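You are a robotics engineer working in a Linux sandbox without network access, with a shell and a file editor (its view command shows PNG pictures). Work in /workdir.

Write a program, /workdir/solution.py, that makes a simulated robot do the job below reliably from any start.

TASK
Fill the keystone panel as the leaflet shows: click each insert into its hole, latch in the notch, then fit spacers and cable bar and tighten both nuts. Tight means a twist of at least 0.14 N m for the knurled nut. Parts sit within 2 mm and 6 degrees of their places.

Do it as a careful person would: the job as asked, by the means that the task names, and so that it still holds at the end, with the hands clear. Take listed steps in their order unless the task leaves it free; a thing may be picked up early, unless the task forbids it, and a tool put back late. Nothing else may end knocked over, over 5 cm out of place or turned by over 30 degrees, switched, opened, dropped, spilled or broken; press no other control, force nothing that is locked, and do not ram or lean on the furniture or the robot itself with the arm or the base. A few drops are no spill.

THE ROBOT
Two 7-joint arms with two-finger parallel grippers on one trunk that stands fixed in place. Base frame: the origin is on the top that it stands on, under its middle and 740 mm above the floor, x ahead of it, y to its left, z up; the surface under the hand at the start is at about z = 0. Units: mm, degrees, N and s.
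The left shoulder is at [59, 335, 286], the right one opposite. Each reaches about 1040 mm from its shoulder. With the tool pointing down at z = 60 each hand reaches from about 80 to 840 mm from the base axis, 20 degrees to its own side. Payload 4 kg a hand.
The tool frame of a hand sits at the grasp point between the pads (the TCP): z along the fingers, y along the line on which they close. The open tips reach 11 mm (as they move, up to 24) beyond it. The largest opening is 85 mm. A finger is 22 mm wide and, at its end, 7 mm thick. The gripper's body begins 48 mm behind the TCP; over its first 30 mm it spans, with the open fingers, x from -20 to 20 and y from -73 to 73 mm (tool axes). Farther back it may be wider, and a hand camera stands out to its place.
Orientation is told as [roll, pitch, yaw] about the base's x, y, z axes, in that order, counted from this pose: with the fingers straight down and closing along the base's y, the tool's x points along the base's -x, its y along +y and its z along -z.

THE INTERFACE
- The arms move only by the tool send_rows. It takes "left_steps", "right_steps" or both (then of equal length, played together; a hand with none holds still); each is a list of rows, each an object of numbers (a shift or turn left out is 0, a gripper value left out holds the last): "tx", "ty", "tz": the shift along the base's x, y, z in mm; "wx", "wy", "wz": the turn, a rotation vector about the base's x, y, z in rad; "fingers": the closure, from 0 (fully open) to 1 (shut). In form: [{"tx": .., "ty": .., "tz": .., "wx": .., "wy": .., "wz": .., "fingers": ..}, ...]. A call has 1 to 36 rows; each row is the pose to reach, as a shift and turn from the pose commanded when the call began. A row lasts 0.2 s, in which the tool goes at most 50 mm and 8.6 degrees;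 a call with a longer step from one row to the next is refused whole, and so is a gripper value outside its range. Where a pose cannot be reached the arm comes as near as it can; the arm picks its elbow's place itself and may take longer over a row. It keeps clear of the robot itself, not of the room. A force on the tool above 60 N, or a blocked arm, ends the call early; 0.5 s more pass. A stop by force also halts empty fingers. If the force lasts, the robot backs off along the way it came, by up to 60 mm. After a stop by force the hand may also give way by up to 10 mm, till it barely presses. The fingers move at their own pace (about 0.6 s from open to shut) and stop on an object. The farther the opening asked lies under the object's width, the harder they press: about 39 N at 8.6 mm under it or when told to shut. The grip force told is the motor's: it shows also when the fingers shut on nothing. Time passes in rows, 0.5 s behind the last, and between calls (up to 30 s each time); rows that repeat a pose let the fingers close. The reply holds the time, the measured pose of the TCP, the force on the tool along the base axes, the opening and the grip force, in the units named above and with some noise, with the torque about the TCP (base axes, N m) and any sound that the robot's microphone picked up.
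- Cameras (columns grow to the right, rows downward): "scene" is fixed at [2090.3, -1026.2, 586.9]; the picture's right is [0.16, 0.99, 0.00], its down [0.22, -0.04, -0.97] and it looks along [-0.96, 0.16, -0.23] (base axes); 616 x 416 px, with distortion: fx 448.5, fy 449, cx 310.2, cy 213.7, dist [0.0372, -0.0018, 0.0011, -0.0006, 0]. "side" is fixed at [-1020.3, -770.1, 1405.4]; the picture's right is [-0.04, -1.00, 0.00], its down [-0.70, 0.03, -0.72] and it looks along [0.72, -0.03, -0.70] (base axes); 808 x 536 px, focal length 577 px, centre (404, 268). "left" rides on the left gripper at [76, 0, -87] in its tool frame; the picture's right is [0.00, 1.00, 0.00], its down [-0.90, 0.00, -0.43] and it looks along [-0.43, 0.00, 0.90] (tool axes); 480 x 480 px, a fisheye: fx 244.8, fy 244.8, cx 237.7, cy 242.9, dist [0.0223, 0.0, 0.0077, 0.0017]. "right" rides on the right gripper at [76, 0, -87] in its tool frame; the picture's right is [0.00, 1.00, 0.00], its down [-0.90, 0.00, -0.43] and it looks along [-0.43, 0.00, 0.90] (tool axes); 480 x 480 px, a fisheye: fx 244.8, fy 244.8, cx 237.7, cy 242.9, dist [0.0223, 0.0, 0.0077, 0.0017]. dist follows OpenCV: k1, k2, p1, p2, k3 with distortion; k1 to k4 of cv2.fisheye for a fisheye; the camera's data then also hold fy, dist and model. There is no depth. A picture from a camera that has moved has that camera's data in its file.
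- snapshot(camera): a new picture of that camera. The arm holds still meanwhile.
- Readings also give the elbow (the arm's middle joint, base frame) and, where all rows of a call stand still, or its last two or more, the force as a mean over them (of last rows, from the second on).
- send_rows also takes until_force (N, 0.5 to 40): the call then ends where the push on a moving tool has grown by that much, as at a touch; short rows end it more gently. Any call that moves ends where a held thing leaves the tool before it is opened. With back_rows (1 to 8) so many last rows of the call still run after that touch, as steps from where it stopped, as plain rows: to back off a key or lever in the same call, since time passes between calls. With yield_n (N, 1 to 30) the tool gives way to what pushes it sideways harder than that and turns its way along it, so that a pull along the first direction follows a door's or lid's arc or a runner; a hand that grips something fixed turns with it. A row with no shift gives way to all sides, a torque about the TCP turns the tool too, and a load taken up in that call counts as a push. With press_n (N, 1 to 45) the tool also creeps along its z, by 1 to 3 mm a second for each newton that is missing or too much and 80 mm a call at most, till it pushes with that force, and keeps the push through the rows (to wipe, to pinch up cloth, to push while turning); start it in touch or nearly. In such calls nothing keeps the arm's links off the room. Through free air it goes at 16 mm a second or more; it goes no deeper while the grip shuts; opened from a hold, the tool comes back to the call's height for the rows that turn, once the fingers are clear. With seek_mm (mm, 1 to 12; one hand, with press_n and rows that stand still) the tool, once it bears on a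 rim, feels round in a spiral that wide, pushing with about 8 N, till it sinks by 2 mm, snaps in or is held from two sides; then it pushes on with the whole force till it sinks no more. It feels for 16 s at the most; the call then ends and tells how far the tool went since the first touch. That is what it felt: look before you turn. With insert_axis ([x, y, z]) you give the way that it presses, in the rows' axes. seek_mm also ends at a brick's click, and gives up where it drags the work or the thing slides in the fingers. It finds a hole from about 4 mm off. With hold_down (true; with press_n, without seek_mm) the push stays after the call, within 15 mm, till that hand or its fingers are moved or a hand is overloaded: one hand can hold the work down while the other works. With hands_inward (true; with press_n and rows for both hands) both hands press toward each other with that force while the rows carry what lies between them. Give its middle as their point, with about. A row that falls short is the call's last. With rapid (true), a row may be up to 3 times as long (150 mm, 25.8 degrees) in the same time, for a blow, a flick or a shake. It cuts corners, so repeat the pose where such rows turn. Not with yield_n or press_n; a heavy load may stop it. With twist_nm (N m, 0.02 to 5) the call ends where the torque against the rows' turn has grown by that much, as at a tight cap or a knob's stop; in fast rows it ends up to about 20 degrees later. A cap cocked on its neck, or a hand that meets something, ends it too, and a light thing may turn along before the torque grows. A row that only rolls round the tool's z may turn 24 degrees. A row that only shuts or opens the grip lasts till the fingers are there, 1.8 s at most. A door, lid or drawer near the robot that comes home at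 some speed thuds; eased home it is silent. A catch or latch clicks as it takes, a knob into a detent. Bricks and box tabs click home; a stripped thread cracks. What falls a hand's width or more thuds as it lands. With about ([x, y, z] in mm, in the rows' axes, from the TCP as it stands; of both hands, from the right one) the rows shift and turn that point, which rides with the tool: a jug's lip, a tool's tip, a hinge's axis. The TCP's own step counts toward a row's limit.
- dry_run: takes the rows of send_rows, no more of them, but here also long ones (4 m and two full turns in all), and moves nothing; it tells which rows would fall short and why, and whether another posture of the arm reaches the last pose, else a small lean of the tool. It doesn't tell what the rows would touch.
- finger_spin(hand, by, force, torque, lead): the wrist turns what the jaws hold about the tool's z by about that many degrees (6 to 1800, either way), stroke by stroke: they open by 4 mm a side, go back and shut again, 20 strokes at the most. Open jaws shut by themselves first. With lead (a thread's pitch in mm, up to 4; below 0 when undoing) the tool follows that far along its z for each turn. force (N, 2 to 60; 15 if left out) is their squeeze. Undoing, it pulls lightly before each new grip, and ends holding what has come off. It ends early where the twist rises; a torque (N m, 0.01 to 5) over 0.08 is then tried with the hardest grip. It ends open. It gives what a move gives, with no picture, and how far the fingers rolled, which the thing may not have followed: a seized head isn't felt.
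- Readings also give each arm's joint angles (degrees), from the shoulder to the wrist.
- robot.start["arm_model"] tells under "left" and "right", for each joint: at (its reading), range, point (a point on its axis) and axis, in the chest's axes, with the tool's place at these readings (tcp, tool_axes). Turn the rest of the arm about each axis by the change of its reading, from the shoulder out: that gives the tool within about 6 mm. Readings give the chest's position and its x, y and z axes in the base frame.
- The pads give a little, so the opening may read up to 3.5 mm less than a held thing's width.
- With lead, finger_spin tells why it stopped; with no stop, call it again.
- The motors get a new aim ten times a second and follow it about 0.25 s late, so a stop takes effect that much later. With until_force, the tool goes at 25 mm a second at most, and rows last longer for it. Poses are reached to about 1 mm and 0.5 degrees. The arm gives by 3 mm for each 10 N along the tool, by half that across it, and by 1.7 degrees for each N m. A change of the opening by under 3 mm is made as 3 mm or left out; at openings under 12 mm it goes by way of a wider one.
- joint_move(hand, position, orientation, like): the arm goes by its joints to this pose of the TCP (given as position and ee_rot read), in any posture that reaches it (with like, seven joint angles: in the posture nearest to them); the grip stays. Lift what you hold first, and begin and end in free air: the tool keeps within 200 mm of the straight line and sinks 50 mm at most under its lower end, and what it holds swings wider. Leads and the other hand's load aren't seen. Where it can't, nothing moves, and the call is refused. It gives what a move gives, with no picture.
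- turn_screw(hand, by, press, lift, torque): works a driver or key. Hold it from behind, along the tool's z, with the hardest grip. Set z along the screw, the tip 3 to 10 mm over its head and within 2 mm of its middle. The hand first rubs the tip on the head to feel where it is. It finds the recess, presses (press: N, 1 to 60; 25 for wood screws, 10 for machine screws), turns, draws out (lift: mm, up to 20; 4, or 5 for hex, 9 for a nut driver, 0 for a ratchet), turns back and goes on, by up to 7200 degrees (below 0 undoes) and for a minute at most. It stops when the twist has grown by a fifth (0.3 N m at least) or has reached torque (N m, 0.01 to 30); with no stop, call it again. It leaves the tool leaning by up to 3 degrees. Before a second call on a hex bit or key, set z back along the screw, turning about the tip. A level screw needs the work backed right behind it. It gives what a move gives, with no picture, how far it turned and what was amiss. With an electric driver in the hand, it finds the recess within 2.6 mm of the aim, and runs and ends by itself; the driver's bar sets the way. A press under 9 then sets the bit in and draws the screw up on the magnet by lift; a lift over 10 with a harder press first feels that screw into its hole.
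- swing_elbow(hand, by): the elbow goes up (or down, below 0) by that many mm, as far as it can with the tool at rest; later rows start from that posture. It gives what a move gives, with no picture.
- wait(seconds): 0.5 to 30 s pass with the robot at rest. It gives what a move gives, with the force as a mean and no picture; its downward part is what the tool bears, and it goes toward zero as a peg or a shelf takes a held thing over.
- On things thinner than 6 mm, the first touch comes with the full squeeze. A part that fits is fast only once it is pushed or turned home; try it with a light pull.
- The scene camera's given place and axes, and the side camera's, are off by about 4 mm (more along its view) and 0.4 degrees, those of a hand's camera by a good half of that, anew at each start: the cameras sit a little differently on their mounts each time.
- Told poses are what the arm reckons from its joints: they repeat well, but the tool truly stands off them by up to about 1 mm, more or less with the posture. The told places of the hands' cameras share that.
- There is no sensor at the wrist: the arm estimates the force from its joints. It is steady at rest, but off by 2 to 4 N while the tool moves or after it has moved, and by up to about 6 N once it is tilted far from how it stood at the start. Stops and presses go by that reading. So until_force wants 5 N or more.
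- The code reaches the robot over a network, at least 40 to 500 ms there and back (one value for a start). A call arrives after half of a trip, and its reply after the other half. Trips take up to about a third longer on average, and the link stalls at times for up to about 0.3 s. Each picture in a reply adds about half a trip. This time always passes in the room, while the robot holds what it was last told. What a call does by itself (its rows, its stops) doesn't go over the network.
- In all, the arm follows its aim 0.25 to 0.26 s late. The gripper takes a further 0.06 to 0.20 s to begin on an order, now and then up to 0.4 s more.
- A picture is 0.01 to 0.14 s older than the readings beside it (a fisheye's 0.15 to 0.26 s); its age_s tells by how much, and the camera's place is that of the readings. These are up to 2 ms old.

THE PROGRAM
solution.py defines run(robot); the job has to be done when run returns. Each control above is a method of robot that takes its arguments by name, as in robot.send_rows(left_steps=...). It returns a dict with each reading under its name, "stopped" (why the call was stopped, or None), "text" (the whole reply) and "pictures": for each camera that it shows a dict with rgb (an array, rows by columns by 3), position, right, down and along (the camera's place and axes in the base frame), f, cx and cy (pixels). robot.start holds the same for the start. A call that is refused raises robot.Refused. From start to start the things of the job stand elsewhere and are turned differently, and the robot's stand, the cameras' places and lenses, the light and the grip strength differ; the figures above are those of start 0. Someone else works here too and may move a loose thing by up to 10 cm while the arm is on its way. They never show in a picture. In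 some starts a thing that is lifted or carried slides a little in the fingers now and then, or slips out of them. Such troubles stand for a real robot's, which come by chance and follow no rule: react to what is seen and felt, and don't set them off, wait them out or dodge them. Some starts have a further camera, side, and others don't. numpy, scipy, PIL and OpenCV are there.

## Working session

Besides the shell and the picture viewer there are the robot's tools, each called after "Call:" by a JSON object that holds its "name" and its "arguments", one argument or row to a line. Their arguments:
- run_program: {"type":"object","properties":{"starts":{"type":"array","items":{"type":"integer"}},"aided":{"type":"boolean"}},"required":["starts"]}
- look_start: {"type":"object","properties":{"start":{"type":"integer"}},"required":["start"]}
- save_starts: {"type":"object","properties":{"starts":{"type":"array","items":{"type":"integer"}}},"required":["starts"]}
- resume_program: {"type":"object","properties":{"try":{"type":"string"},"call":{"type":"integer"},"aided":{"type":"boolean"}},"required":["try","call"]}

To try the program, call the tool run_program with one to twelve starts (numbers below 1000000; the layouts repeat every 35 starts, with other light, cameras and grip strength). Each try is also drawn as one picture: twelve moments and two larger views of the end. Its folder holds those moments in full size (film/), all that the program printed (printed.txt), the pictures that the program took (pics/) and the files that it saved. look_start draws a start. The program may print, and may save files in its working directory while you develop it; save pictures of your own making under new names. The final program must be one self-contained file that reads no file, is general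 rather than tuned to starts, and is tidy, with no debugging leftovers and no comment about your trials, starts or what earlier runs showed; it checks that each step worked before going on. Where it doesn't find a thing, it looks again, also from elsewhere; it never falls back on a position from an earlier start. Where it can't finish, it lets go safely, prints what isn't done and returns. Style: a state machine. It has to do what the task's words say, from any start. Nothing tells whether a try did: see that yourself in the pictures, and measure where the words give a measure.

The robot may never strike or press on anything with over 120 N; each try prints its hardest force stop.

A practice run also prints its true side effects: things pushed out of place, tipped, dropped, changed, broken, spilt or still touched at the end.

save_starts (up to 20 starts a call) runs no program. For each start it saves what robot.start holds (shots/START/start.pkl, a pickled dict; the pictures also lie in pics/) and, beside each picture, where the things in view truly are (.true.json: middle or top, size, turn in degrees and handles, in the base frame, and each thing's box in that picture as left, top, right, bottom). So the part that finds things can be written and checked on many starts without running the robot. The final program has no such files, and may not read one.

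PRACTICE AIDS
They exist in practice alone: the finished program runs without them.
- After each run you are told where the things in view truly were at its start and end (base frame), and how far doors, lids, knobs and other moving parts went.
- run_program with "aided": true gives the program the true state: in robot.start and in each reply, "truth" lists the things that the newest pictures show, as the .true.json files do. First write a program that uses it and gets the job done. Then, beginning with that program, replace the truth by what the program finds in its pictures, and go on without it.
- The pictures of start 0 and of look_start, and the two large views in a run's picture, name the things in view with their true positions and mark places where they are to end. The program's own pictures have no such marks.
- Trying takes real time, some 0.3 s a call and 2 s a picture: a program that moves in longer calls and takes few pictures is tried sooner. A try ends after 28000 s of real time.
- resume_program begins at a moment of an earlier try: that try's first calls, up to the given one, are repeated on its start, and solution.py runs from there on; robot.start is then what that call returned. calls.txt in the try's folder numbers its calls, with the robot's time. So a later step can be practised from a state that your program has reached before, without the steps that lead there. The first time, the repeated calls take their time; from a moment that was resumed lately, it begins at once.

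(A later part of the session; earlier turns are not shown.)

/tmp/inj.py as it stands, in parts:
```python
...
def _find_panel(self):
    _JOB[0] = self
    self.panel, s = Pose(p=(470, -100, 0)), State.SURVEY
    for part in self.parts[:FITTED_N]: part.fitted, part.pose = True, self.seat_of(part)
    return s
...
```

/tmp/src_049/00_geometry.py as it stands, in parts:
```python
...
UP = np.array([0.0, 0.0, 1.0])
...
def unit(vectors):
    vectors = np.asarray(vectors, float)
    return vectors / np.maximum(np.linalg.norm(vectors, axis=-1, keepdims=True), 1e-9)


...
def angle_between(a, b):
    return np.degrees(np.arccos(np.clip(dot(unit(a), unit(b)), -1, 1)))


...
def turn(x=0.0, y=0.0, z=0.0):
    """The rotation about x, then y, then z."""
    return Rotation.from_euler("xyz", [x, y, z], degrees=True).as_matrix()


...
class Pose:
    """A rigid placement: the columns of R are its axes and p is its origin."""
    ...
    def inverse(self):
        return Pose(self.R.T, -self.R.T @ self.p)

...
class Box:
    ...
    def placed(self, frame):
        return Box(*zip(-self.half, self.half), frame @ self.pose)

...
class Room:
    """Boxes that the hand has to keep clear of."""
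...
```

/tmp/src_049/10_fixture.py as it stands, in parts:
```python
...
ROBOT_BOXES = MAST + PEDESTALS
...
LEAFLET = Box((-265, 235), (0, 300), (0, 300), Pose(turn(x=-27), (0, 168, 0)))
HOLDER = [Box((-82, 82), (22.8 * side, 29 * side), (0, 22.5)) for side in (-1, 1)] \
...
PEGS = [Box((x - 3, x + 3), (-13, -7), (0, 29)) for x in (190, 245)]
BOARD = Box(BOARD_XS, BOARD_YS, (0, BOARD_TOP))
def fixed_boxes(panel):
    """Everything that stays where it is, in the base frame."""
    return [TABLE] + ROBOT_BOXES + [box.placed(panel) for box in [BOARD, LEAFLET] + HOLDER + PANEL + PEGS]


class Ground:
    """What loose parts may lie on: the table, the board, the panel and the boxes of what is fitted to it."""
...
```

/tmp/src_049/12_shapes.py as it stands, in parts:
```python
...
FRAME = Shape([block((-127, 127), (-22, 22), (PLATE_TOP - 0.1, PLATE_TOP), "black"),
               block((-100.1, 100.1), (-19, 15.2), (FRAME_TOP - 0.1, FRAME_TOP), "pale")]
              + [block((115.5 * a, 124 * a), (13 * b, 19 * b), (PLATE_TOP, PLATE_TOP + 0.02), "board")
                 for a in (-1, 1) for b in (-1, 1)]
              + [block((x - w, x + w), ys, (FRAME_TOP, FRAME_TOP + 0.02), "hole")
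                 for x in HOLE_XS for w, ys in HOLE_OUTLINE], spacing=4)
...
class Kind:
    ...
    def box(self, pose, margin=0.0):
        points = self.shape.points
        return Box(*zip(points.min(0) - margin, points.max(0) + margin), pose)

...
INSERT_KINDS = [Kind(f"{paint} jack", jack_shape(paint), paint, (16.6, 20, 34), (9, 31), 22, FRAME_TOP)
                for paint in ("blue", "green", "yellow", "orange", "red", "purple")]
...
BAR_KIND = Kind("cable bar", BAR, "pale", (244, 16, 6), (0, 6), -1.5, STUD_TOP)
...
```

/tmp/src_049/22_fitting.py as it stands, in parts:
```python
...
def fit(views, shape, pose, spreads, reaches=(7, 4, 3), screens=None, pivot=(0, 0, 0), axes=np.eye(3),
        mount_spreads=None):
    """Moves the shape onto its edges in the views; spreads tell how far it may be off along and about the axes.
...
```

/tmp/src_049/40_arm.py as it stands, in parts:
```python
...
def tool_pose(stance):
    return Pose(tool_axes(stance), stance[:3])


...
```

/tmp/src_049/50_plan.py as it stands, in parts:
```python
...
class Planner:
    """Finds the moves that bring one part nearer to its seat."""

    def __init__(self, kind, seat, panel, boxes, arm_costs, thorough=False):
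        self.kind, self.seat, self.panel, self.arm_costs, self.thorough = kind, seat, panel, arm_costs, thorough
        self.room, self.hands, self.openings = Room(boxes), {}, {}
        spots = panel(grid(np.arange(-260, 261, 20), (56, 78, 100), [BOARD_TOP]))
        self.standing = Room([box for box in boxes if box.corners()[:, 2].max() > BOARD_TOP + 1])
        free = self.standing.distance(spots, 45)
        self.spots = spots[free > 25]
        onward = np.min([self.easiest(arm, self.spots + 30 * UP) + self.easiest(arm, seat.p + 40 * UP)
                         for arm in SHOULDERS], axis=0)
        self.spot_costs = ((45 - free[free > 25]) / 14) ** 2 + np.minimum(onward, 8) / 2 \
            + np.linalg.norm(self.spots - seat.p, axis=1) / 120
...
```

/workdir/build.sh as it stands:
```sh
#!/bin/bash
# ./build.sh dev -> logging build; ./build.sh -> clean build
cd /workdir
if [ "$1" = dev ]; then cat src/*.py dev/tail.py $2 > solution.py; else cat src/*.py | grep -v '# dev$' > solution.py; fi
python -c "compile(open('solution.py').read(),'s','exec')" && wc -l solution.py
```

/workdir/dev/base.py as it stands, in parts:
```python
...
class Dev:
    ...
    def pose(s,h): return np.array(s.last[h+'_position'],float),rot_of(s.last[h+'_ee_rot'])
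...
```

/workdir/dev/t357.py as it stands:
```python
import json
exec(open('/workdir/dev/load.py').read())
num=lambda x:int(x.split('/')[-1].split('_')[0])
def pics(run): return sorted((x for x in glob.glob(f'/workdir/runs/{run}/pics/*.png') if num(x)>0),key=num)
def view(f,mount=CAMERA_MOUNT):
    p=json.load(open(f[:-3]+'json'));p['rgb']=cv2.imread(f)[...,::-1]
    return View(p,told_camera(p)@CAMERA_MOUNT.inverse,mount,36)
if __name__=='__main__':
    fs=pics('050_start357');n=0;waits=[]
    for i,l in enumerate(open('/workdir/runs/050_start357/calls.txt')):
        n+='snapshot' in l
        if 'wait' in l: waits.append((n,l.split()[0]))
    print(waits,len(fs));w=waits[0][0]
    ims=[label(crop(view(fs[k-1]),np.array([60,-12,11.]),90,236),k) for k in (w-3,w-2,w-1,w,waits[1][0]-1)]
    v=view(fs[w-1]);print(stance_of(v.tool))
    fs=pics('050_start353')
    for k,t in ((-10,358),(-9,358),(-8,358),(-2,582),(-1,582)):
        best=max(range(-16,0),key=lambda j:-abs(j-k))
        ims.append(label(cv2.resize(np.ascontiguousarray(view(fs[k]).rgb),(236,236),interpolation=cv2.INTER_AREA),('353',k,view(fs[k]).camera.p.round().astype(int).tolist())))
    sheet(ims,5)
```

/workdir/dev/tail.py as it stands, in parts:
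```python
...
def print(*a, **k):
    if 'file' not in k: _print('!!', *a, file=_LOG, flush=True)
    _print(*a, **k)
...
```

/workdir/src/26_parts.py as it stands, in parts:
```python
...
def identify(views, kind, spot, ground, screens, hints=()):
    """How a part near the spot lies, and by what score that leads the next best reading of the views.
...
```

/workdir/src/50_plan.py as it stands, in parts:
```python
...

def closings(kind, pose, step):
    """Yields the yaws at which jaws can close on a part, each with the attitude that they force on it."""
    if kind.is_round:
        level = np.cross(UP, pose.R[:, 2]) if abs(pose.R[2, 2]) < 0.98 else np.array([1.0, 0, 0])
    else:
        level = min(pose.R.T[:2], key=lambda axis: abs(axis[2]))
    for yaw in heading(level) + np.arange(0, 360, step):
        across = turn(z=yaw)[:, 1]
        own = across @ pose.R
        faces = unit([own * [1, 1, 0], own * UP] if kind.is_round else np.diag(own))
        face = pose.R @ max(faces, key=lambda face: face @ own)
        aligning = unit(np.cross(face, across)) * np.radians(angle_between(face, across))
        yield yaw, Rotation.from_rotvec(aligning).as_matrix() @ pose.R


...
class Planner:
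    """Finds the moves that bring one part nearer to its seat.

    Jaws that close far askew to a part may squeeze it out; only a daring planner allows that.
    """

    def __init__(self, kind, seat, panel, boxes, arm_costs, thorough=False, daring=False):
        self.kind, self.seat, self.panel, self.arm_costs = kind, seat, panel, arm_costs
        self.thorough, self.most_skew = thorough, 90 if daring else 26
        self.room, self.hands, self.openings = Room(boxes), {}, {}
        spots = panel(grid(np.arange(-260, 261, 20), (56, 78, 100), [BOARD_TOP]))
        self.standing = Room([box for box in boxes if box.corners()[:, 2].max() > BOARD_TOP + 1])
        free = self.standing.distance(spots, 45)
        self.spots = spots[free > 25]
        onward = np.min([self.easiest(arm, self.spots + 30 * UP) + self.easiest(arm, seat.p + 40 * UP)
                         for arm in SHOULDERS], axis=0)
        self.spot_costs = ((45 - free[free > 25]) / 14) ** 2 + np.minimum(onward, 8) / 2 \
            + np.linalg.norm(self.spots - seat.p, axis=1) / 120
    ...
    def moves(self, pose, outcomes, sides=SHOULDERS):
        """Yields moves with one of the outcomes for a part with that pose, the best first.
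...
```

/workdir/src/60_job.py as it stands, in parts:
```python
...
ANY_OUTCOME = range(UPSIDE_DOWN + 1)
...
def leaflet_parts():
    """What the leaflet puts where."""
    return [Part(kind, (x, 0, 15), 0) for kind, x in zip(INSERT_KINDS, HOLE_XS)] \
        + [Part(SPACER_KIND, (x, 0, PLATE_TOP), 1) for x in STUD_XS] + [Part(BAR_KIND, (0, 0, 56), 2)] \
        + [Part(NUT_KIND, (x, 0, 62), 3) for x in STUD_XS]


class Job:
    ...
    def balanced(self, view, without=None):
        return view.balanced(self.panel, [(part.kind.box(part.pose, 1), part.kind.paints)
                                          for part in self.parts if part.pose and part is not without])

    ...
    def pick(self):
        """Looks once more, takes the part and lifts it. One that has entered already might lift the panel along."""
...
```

```bash
cd /workdir; cp /tmp/src_049/50_plan.py src/50_plan.py; python3 - <<'E'
p='src/50_plan.py';s=open(p).read()
s=s.replace('''    """Finds the moves that bring one part nearer to its seat."""

    def __init__(self, kind, seat, panel, boxes, arm_costs, thorough=False):
        self.kind, self.seat, self.panel, self.arm_costs, self.thorough = kind, seat, panel, arm_costs, thorough
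''','''    """Finds the moves that bring one part nearer to its seat.

    Jaws that have to spin a part far round may squeeze it out instead; only a daring planner allows that.
    """

    def __init__(self, kind, seat, panel, boxes, arm_costs, thorough=False, daring=False):
        self.kind, self.seat, self.panel, self.arm_costs = kind, seat, panel, arm_costs
        self.thorough, self.most_spin = thorough, 90 if daring else 26
''')
s=s.replace('''def closings(kind, pose, step):
    """Yields the yaws at which jaws can close on a part, each with the attitude that they force on it."""
''','''def closings(kind, pose, step, most_spin):
    """Yields the yaws at which jaws can close on a part, each with the attitude that they force on it.

    They spin it about the vertical by less than the given angle.
    """
''')
s=s.replace('''        aligning = unit(np.cross(face, across)) * np.radians(angle_between(face, across))
        yield yaw, Rotation.from_rotvec(aligning).as_matrix() @ pose.R
''','''        aligning = unit(np.cross(face, across)) * angle_between(face, across)
        if abs(aligning[2]) < most_spin:
            yield yaw, Rotation.from_rotvec(np.radians(aligning)).as_matrix() @ pose.R
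''')
s=s.replace("closings(kind, pose, step)\n","closings(kind, pose, step, self.most_spin)\n")
open(p,'w').write(s)
E
diff -r /tmp/src_049 src | grep -c '^>' ; for d in 039_start170 040_start170 043_start240 ; do grep -B1 -m1 -E "sighting \[-30[5-9]\.. +-[2-5]\." runs/$d/log.txt | cut -c1-100; grep calibrated runs/$d/log.txt; done; cat dev/t252.py | head -30; grep -n "def identify" -A25 src/26_parts.py
```

```text
18
LOCATE purple jack call 775 pic 146 t 1278.9 cpu 71 right J[ 18  30  18 123 -11  54   8]
    sighting [-308.5   -3.4   17.2] tilt 60 yaw 77 e 0.55 f 1.41 lead 172 err [ 0.1 -1.   0.2] true 
    calibrated right 7 [ 297.4  -296.96   -0.26] -45.06 [ 0.16 -1.53 -2.87] (np.float64(0.6649463752316409), np.float64(2640.0))
    calibrated left 7 [ 296.9  -297.32   -0.12] -45.01 [ 2.21 -0.15 -0.99] (np.float64(0.6386257500863043), np.float64(2598.0))
LOCATE purple jack call 616 pic 113 t 1028.9 cpu 47 right J[ 29  26  13 132  17  42  28]
    sighting [-307.8   -4.    16.3] tilt 66 yaw 70 e 0.54 f 1.37 lead 138 err [ 0.1 -1.  -0.7] true 
    calibrated right 7 [ 297.36 -297.     -0.23] -45.05 [ 0.23 -1.34 -2.93] (np.float64(0.6437361234361072), np.float64(2725.0))
    calibrated left 7 [ 296.82 -297.24   -0.12] -45.02 [ 2.4  -0.29 -0.94] (np.float64(0.6330616888814717), np.float64(2601.0))
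LOCATE purple jack call 576 pic 113 t 797.3 cpu 52 right J[ 29  25  18 132   0  48  19]
    sighting [-307.5   -3.6   15.7] tilt 67 yaw 68 e 0.48 f 1.33 lead 135
    calibrated right 7 [ 297.03 -297.11   -0.17] -44.93 [ 0.38 -0.87  0.25] (np.float64(0.6346138418007388), np.float64(2662.0))
    calibrated left 7 [ 296.87 -297.19   -0.18] -45.23 [-2.17 -0.87  1.23] (np.float64(0.6385443734748499), np.float64(2576.0))
import json,re,pickle
exec(open('/workdir/dev/load.py').read())
run='044_start252'
num=lambda x:int(x.split('/')[-1].split('_')[0])
fs=sorted((x for x in glob.glob(f'/workdir/runs/{run}/pics/*.png') if num(x)>0),key=num)
def view(n,mount=CAMERA_MOUNT):
    p=json.load(open(fs[n-1][:-3]+'json'));p['rgb']=cv2.imread(fs[n-1])[...,::-1]
    return View(p,told_camera(p)@CAMERA_MOUNT.inverse,mount,36)
panel=Pose(p=(370,-100,0))
V=[view(n).balanced(panel) for n in range(2,9)]
sc=Room([b.placed(panel) for b in [BOARD,LEAFLET]+HOLDER+PEGS]+ROBOT_BOXES)
panel=fit(V,FRAME,panel,(5,5,.1,.02,.02,3),(10,7,4,3,3,3),sc,mount_spreads=(3,3,3,.4,.4,.4))
panel=Pose(turn(z=panel.yaw),panel.p*[1,1,0]);print(panel.p,panel.yaw)
kind=INSERT_KINDS[-1]
out=[]
for last in (138,135,132,129):
    W=[view(n,V[0].mount).balanced(panel) for n in range(last-2,last+1)]
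    s=identify(W,kind,np.array([63,-12,11.]),Ground(panel),sc,None)
    print(last,s.pose(kind.middle),s.pose.R.round(2).tolist(),round(s.merit,2),round(s.edges,2),round(s.lead))
    out.append((s.pose.R,s.pose.p))
pickle.dump((out,panel.R,panel.p),open('/tmp/p252.pkl','wb'))
126:def identify(views, kind, spot, ground, screens, hints=()):
127-    """How a part near the spot lies, and by what score that leads the next best reading of the views.
128-
129-    The hints are poses in which it was seen before; without any, a rough answer will do.
130-    """
131-    sightings, roughly = [], not hints
132-    for leaning in (False, True):
133-        poses = first_guesses(views, kind, spot, ground, leaning, 2 if roughly else 6)
134-        if not leaning:
135-            patches = patches_of(views, kind, poses[0])
136-            poses += hints
137-        for pose in poses:
138-            pose = fit_part(views, kind, pose, FREE if leaning else RESTING, (4, 3) if roughly else (7, 4, 3), screens)
139-            sightings.append(judge(views, kind, pose, patches, screens))
140-            sightings[-1].score += 0 if leaning else 25
141-        if roughly:
142-            break
143-        best = max(sightings, key=lambda sighting: sighting.score)
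144-        freed = fit_part(views, kind, best.pose, FREE, screens=screens)
145-        sightings.append(judge(views, kind, freed, patches, screens))
146-        if freed.angle_to(best.pose) < 7 and best.edges > 0.33 and best.fill > 0.3:
147-            break
148-    best = max(sightings, key=lambda sighting: sighting.score)
149-    rivals = [other.score for other in sightings if difference(kind, best.pose, other.pose) > 25]
150-    return replace(best, lead=best.score - max(rivals, default=0))
```

```bash
cd /workdir; cat > dev/t30.py <<'E'
import itertools,pickle
exec(open('/workdir/dev/t357.py').read().split("if __name__")[0])
def case(run,panel,n0,kind,idx,spot):
    fs=pics(run)
    V=[view(fs[n]).balanced(panel) for n in range(1,8)]
    sc=Room([b.placed(panel) for b in [BOARD,LEAFLET]+HOLDER+PEGS]+ROBOT_BOXES)
    panel=fit(V,FRAME,panel,(5,5,.1,.02,.02,3),(10,7,4,3,3,3),sc,mount_spreads=(3,3,3,.4,.4,.4))
    panel=Pose(turn(z=panel.yaw),panel.p*[1,1,0])
    W=[view(fs[n],V[0].mount).balanced(panel) for n in range(n0,n0+3)]
    s=identify(W,kind,panel(spot),Ground(panel),sc,[]);s=identify(W,kind,panel(spot),Ground(panel),sc,[s.pose])
    parts=leaflet_parts()
    boxes=fixed_boxes(panel)+[q.kind.box(panel@Pose(p=q.seat),.3) for q in parts[:idx]]+[BAR_KIND.box(panel@Pose(p=(0,136,26)),2.5)]
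    print(run,panel.inverse(s.pose(kind.middle)),round(s.edges,2),'tilt',round(angle_between(s.pose.R[:,2],UP)),'yaw',round(s.pose.yaw))
    for daring in (True,False):
        def options():
            for th in (False,True):
                yield from Planner(kind,panel@Pose(p=parts[idx].seat),panel,boxes,{"right":0.,"left":8.},th,daring).moves(s.pose,set(ANY_OUTCOME))
        m=next(options(),None)
        if m:
            rv=Rotation.from_matrix((tool_pose(m.pick)@m.held).R@s.pose.R.T).as_rotvec(degrees=True)
            print('   daring',daring,m.side,m.outcome,m.pick.round(),round(m.cost,1),'aligning',rv.round())
        else: print('   daring',daring,None)
P30=Pose(turn(z=-45),(297,-297,0));P7=Pose(p=(370,-100,0))
if sys.argv[1]=='30':
    for run,n in (('039_start170',146),('040_start170',113),('043_start240',113)): case(run,P30,n,INSERT_KINDS[6],6,(-308,-4,17))
else:
    fs=pics('050_start357')
    n=sum('snapshot' in l for l in open('/workdir/runs/050_start357/calls.txt').readlines()[:574])
    for run,n in (('050_start357',n-3),('051_start462',120),('051_start462',134),('051_start462',148)): case(run,P7,n,INSERT_KINDS[7],7,(-307,88,11))
E
(python3 dev/t30.py 30 > /tmp/a.txt 2>&1 & python3 dev/t30.py 7 > /tmp/b.txt 2>&1; wait); cat /tmp/a.txt /tmp/b.txt
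```

```text
039_start170 [-308.45   -3.39   17.5 ] 0.54 tilt 60 yaw 77
   daring True right 1 [ 84. -83.  37. 167. -45.] 18.0 aligning [-30.   7.   0.]
   daring False right 1 [ 84. -83.  37. 167. -45.] 18.0 aligning [-30.   7.   0.]
040_start170 [-307.58   -3.17   15.36] 0.4 tilt 68 yaw 54
   daring True right 1 [ 85. -87.  31. 324.  58.] 9.0 aligning [-10.   7.   0.]
   daring False right 1 [ 85. -87.  31. 324.  58.] 9.0 aligning [-10.   7.   0.]
043_start240 [-306.61   -3.56   14.33] 0.35 tilt 65 yaw 49
   daring True right 1 [ 85. -88.  30. 334.  50.] 8.8 aligning [-2.  1. 15.]
   daring False right 1 [ 85. -88.  30. 334.  50.] 8.8 aligning [-2.  1. 15.]
050_start357 [-308.27   87.94   11.7 ] 0.3 tilt 180 yaw 143
   daring True right 3 [ 78. -13.  30. 353.  50.] 19.5 aligning [ 0. -0. 30.]
   daring False None
051_start462 [-307.66   87.7    11.72] 0.38 tilt 179 yaw 150
   daring True right 2 [ 81. -12.  30. 360.  45.] 19.1 aligning [ 1.  0. 30.]
   daring False right 3 [ 78. -14.  31. 353.  50.] 14.8 aligning [ 1. -0. 22.]
051_start462 [-307.29   87.46   12.06] 0.37 tilt 179 yaw 150
   daring True right 2 [ 82. -12.  30. 360.  50.] 19.3 aligning [ 1.  0. 30.]
   daring False right 3 [ 78. -14.  31. 353.  50.] 14.5 aligning [ 1. -0. 22.]
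051_start462 [-307.62   87.74   11.87] 0.38 tilt 179 yaw 150
   daring True right 2 [ 81. -12.  30. 360.  45.] 18.9 aligning [ 0.  0. 30.]
   daring False right 3 [ 78. -14.  31. 353.  50.] 14.5 aligning [ 0. -0. 22.]
```

```bash
cd /workdir; sed -n 545,566p runs/050_start357/calls.txt | tr '\n' ';'; (echo "FITTED_N, DROPS = 7, []"; sed 's/470, -100/370, -100/' dev/inject.py) > /tmp/inj.py; ./build.sh dev /tmp/inj.py
```

```text
545 847.0 s send_rows;546 848.0 s send_rows;547 850.9 s send_rows;548 852.5 s send_rows;549 854.1 s send_rows;550 855.2 s send_rows;551 856.2 s send_rows;552 857.8 s send_rows;553 859.7 s send_rows;554 860.1 s dry_run;555 861.9 s send_rows;556 862.2 s snapshot;557 862.9 s dry_run;558 866.7 s send_rows;559 867.0 s snapshot;560 867.6 s dry_run;561 870.6 s send_rows;562 870.9 s snapshot;563 871.5 s dry_run;564 876.3 s send_rows;565 876.6 s snapshot;566 877.2 s dry_run;2309 solution.py
```

Call:
{"name": "resume_program", "arguments": {
  "try": "050_start357",
  "call": 565
}}

```text
start 357: the program ran to its end; ended at 1812 s after 418 calls; force stops 0; side effects: none; picture: runs/052_start357/film.png
truly, at the start (base frame, mm): bar spacer middle [449.0, -10.0, 34.0], turned -110.0 degrees; bar spacer middle [719.0, -13.0, 20.0], turned 96.0 degrees; cable bar middle [370.0, 36.0, 26.0], turned 0.0 degrees; panel jack middle [213.0, -162.0, 9.0], turned 135.0 degrees; panel jack middle [124.0, 47.0, 23.0], turned 130.0 degrees; panel jack middle [230.0, -26.0, 31.0], turned 12.0 degrees; coax coupler middle [398.0, -26.0, 31.0], turned -5.0 degrees; panel jack middle [438.0, -173.0, 9.0], turned -28.0 degrees; panel jack middle [197.0, 24.0, 23.0], turned -169.0 degrees; panel jack middle [484.0, -16.0, 23.0], turned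 0.0 degrees; blanking insert middle [63.0, -12.0, 11.0], turned 150.0 degrees; knurled nut middle [714.0, -75.0, 8.0], turned -70.0 degrees; knurled nut middle [641.0, 5.0, 22.0], turned -153.0 degrees; keystone panel leaflet middle [370.0, 170.0, 133.0], turned 0.0 degrees; panel work board middle [370.0, -38.0, 14.0], turned 0.0 degrees; keystone panel middle [370.0, -100.0, 41.0], turned 0.0 degrees
truly, at the end (base frame, mm): bar spacer middle [258.0, -99.0, 36.0], turned -97.0 degrees; bar spacer middle [481.0, -100.0, 36.0], turned 97.0 degrees; cable bar middle [371.0, -100.0, 59.0], turned 0.0 degrees; panel jack middle [286.0, -100.0, 32.0], turned 0.0 degrees; panel jack middle [310.0, -100.0, 32.0], turned -1.0 degrees; panel jack middle [334.0, -100.0, 32.0], turned 0.0 degrees; coax coupler middle [358.0, -100.0, 32.0], turned 0.0 degrees; panel jack middle [382.0, -100.0, 32.0], turned 0.0 degrees; panel jack middle [406.0, -100.0, 32.0], turned 0.0 degrees; panel jack middle [430.0, -101.0, 32.0], turned 0.0 degrees; blanking insert middle [454.0, -101.0, 26.0], turned 0.0 degrees; knurled nut middle [482.0, -101.0, 69.0], turned -90.0 degrees; knurled nut middle [258.0, -100.0, 69.0], turned -170.0 degrees; panel work board middle [370.0, -38.0, 14.0], turned 0.0 degrees; keystone panel middle [370.0, -100.0, 41.0], turned 0.0 degrees; keystone panel leaflet middle [370.0, 170.0, 133.0], turned 0.0 degrees
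ALIGN: the cable bar slid in the fingers
The panel is filled and both nuts are tight.
calls 415 pics 83 t 1811.4 cpu 25
```

```bash
cd /workdir; grep -v claim runs/052_start357/log.txt | sed -n 1,34p | cut -c1-170; ./build.sh; md5sum solution.py; cp -r src /tmp/src_053; cp solution.py /tmp/solution_053.py; diff /tmp/solution_050.py solution.py; grep -n -E "# dev|log\(|trace\(|open\(|pickle|truth" solution.py; awk 'length>120' solution.py | wc -l; python3 -m pyflakes solution.py 2>&1 | head; python3 -c "import ast;ast.parse(open('solution.py').read())"; ls runs | sed 's/.*start//' | sort -n | uniq | awk '$1>380' | tr '\n' ' '
```

```text
PREPARE  call 0 pic 0 t 0 cpu 1 right J[ 42  35 -43 132  50  31  85]
    straightened [-16.7  19.   -1.3  74.3   0.4  86.7 110.3]
FIND_PANEL  call 9 pic 0 t 898.5 cpu 1 right J[-17  19  -1  74   0  87 110]
SURVEY  call 9 pic 0 t 898.5 cpu 1 right J[-17  19  -1  74   0  87 110]
    calibrated right 7 [370.35 -99.28  -0.03] -0.13 [-0.21  3.38  2.1 ] (np.float64(0.5117355809994386), np.float64(1512.0))
    bar [ -2. 135.  32.] 1.0 0.52 0.9
    found [('blanking insert', 422, np.float64(0.36), np.float64(0.37)), ('spacer', 910, np.float64(0.59), np.float64(1.42)), ('spacer', 892, np.float64(0.6), np.float64(
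    survey 10 [('bla', (-308, 88, 11)), ('spa', (79, 90, 34)), ('spa', (348, 88, 20)), ('cab', (-2, 135, 32)), ('nut', (270, 105, 22)), ('nut', (343, 26, 8))]
CHOOSE  call 60 pic 17 t 957.8 cpu 6 right J[ 65  12  -4 124   1  44  80]
LOCATE blanking insert call 60 pic 17 t 957.8 cpu 6 right J[ 65  12  -4 124   1  44  80]
    sighting [-307.5   87.5   11.6] tilt 179 yaw 150 e 0.37 f 0.78 lead 56
PLAN blanking insert call 69 pic 20 t 970.7 cpu 7 right J[ 42  51 -32  98  14  66 147]
    move right out 3 pick [ 79. -13.  31. 352.  50.] place [521. -33.  44. 315.  49.] w 20 o 35 c 14.8
    elbow 39 [ 23.  56. -36. 118. -20.  41. 138.] [ 38.  50. -15. 119. -40.  50. 159.] None
PICK blanking insert call 73 pic 20 t 982.5 cpu 12 right J[ 38  50 -15 119 -40  50 159]
    last look [ 0.04 -0.17  0.23] 0.98 0.24
    grip 20.9 20.0 [0.03 0.15 0.16]
SET_DOWN blanking insert call 79 pic 21 t 990.3 cpu 12 right J[ 34  51 -19 119 -36  47 155]
    set down 1.9 3.7
LOCATE blanking insert call 85 pic 21 t 1002.4 cpu 12 right J[ 10  65  -4  60 -36  87 134]
    sighting [139.1  80.5  25.4] tilt 180 yaw 123 e 0.63 f 1.32 lead 145
PLAN blanking insert call 94 pic 24 t 1013.8 cpu 13 right J[ 50  57  36  71 -20  65  73]
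    move right out 2 pick [523. -31.  42. 138. -40.] place [538. -58.  40. 300.  50.] w 20 o 35 c 11.2
    elbow 38 [ 42.  61.  47.  65. -42.  70.  14.] [ 32.  56.  21.  64. -19.  63.   1.] None
PICK blanking insert call 100 pic 24 t 1026.7 cpu 14 right J[ 22  62  15  62 -44  87 -39]
    last look [-0.11  0.    0.64] 1.25 0.38
    grip 20.9 20.0 [ 1.04 -0.07  0.22]
SET_DOWN blanking insert call 106 pic 25 t 1034.5 cpu 14 right J[ 21  62  14  62 -44  87 -39]
    elbow 33 [-10.  67. -36.  72. -15.  65. 118.] [  0.  62. -12.  72. -36.  72. 131.] None
    set down 3.5 6.6
LOCATE blanking insert call 117 pic 25 t 1056.7 cpu 14 right J[  0  62 -13  72 -35  72 130]
    sighting [160.   56.2  23.1] tilt 90 yaw 55 e 0.65 f 1.29 lead 245
PLAN blanking insert call 128 pic 28 t 1072.5 cpu 15 right J[ 43  55  32  73 -20  68  48]
    move right out 1 pick [521. -34.  43. -45. -35.] place [555. -62.  39. 285.  55.] w 20 o 38 c 6.6
2187 solution.py
0f51b32d896444176429e3e144bc8783  solution.py
1370,1371c1370,1374
< def closings(kind, pose, step):
<     """Yields the yaws at which jaws can close on a part, each with the attitude that they force on it."""
---
> def closings(kind, pose, step, most_spin):
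>     """Yields the yaws at which jaws can close on a part, each with the attitude that they force on it.
> 
>     They spin it about the vertical by less than the given angle.
>     """
1381,1382c1384,1386
<         aligning = unit(np.cross(face, across)) * np.radians(angle_between(face, across))
<         yield yaw, Rotation.from_rotvec(aligning).as_matrix() @ pose.R
---
>         aligning = unit(np.cross(face, across)) * angle_between(face, across)
>         if abs(aligning[2]) < most_spin:
>             yield yaw, Rotation.from_rotvec(np.radians(aligning)).as_matrix() @ pose.R
1408c1412,1415
<     """Finds the moves that bring one part nearer to its seat."""
---
>     """Finds the moves that bring one part nearer to its seat.
> 
>     Jaws that have to spin a part far round may squeeze it out instead; only a daring planner allows that.
>     """
1410,1411c1417,1419
<     def __init__(self, kind, seat, panel, boxes, arm_costs, thorough=False):
<         self.kind, self.seat, self.panel, self.arm_costs, self.thorough = kind, seat, panel, arm_costs, thorough
---
>     def __init__(self, kind, seat, panel, boxes, arm_costs, thorough=False, daring=False):
>         self.kind, self.seat, self.panel, self.arm_costs = kind, seat, panel, arm_costs
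>         self.thorough, self.most_spin = thorough, 90 if daring else 26
1499c1507
<                    for yaw, attitude in closings(kind, pose, step)
---
>                    for yaw, attitude in closings(kind, pose, step, self.most_spin)
1874c1882,1883
<         return Planner(self.part.kind, self.seat_of(self.part), self.panel, self.boxes(self.part), arm_costs, thorough)
---
>         return Planner(self.part.kind, self.seat_of(self.part), self.panel, self.boxes(self.part), arm_costs, thorough,
>                        daring=self.part.setbacks > 2)
464:        return np.log(rgb.astype(np.float32) + 8) @ TO_COLOUR - self.balance
506:        gains = {paint: np.clip(np.log((likeness(colours, paint) + 0.02) / background), -1.5, 1.5) for paint in paints}
604:    return np.log(picture.astype(np.float32) + 8) @ TO_COLOUR
1324:            + 5 * np.abs(np.log(far / distance)) + (np.hypot(up, aside) / 50) ** 2 \
0
python3.13: No module named pyflakes
381 382 383 384 392 417 427 462 497 
```

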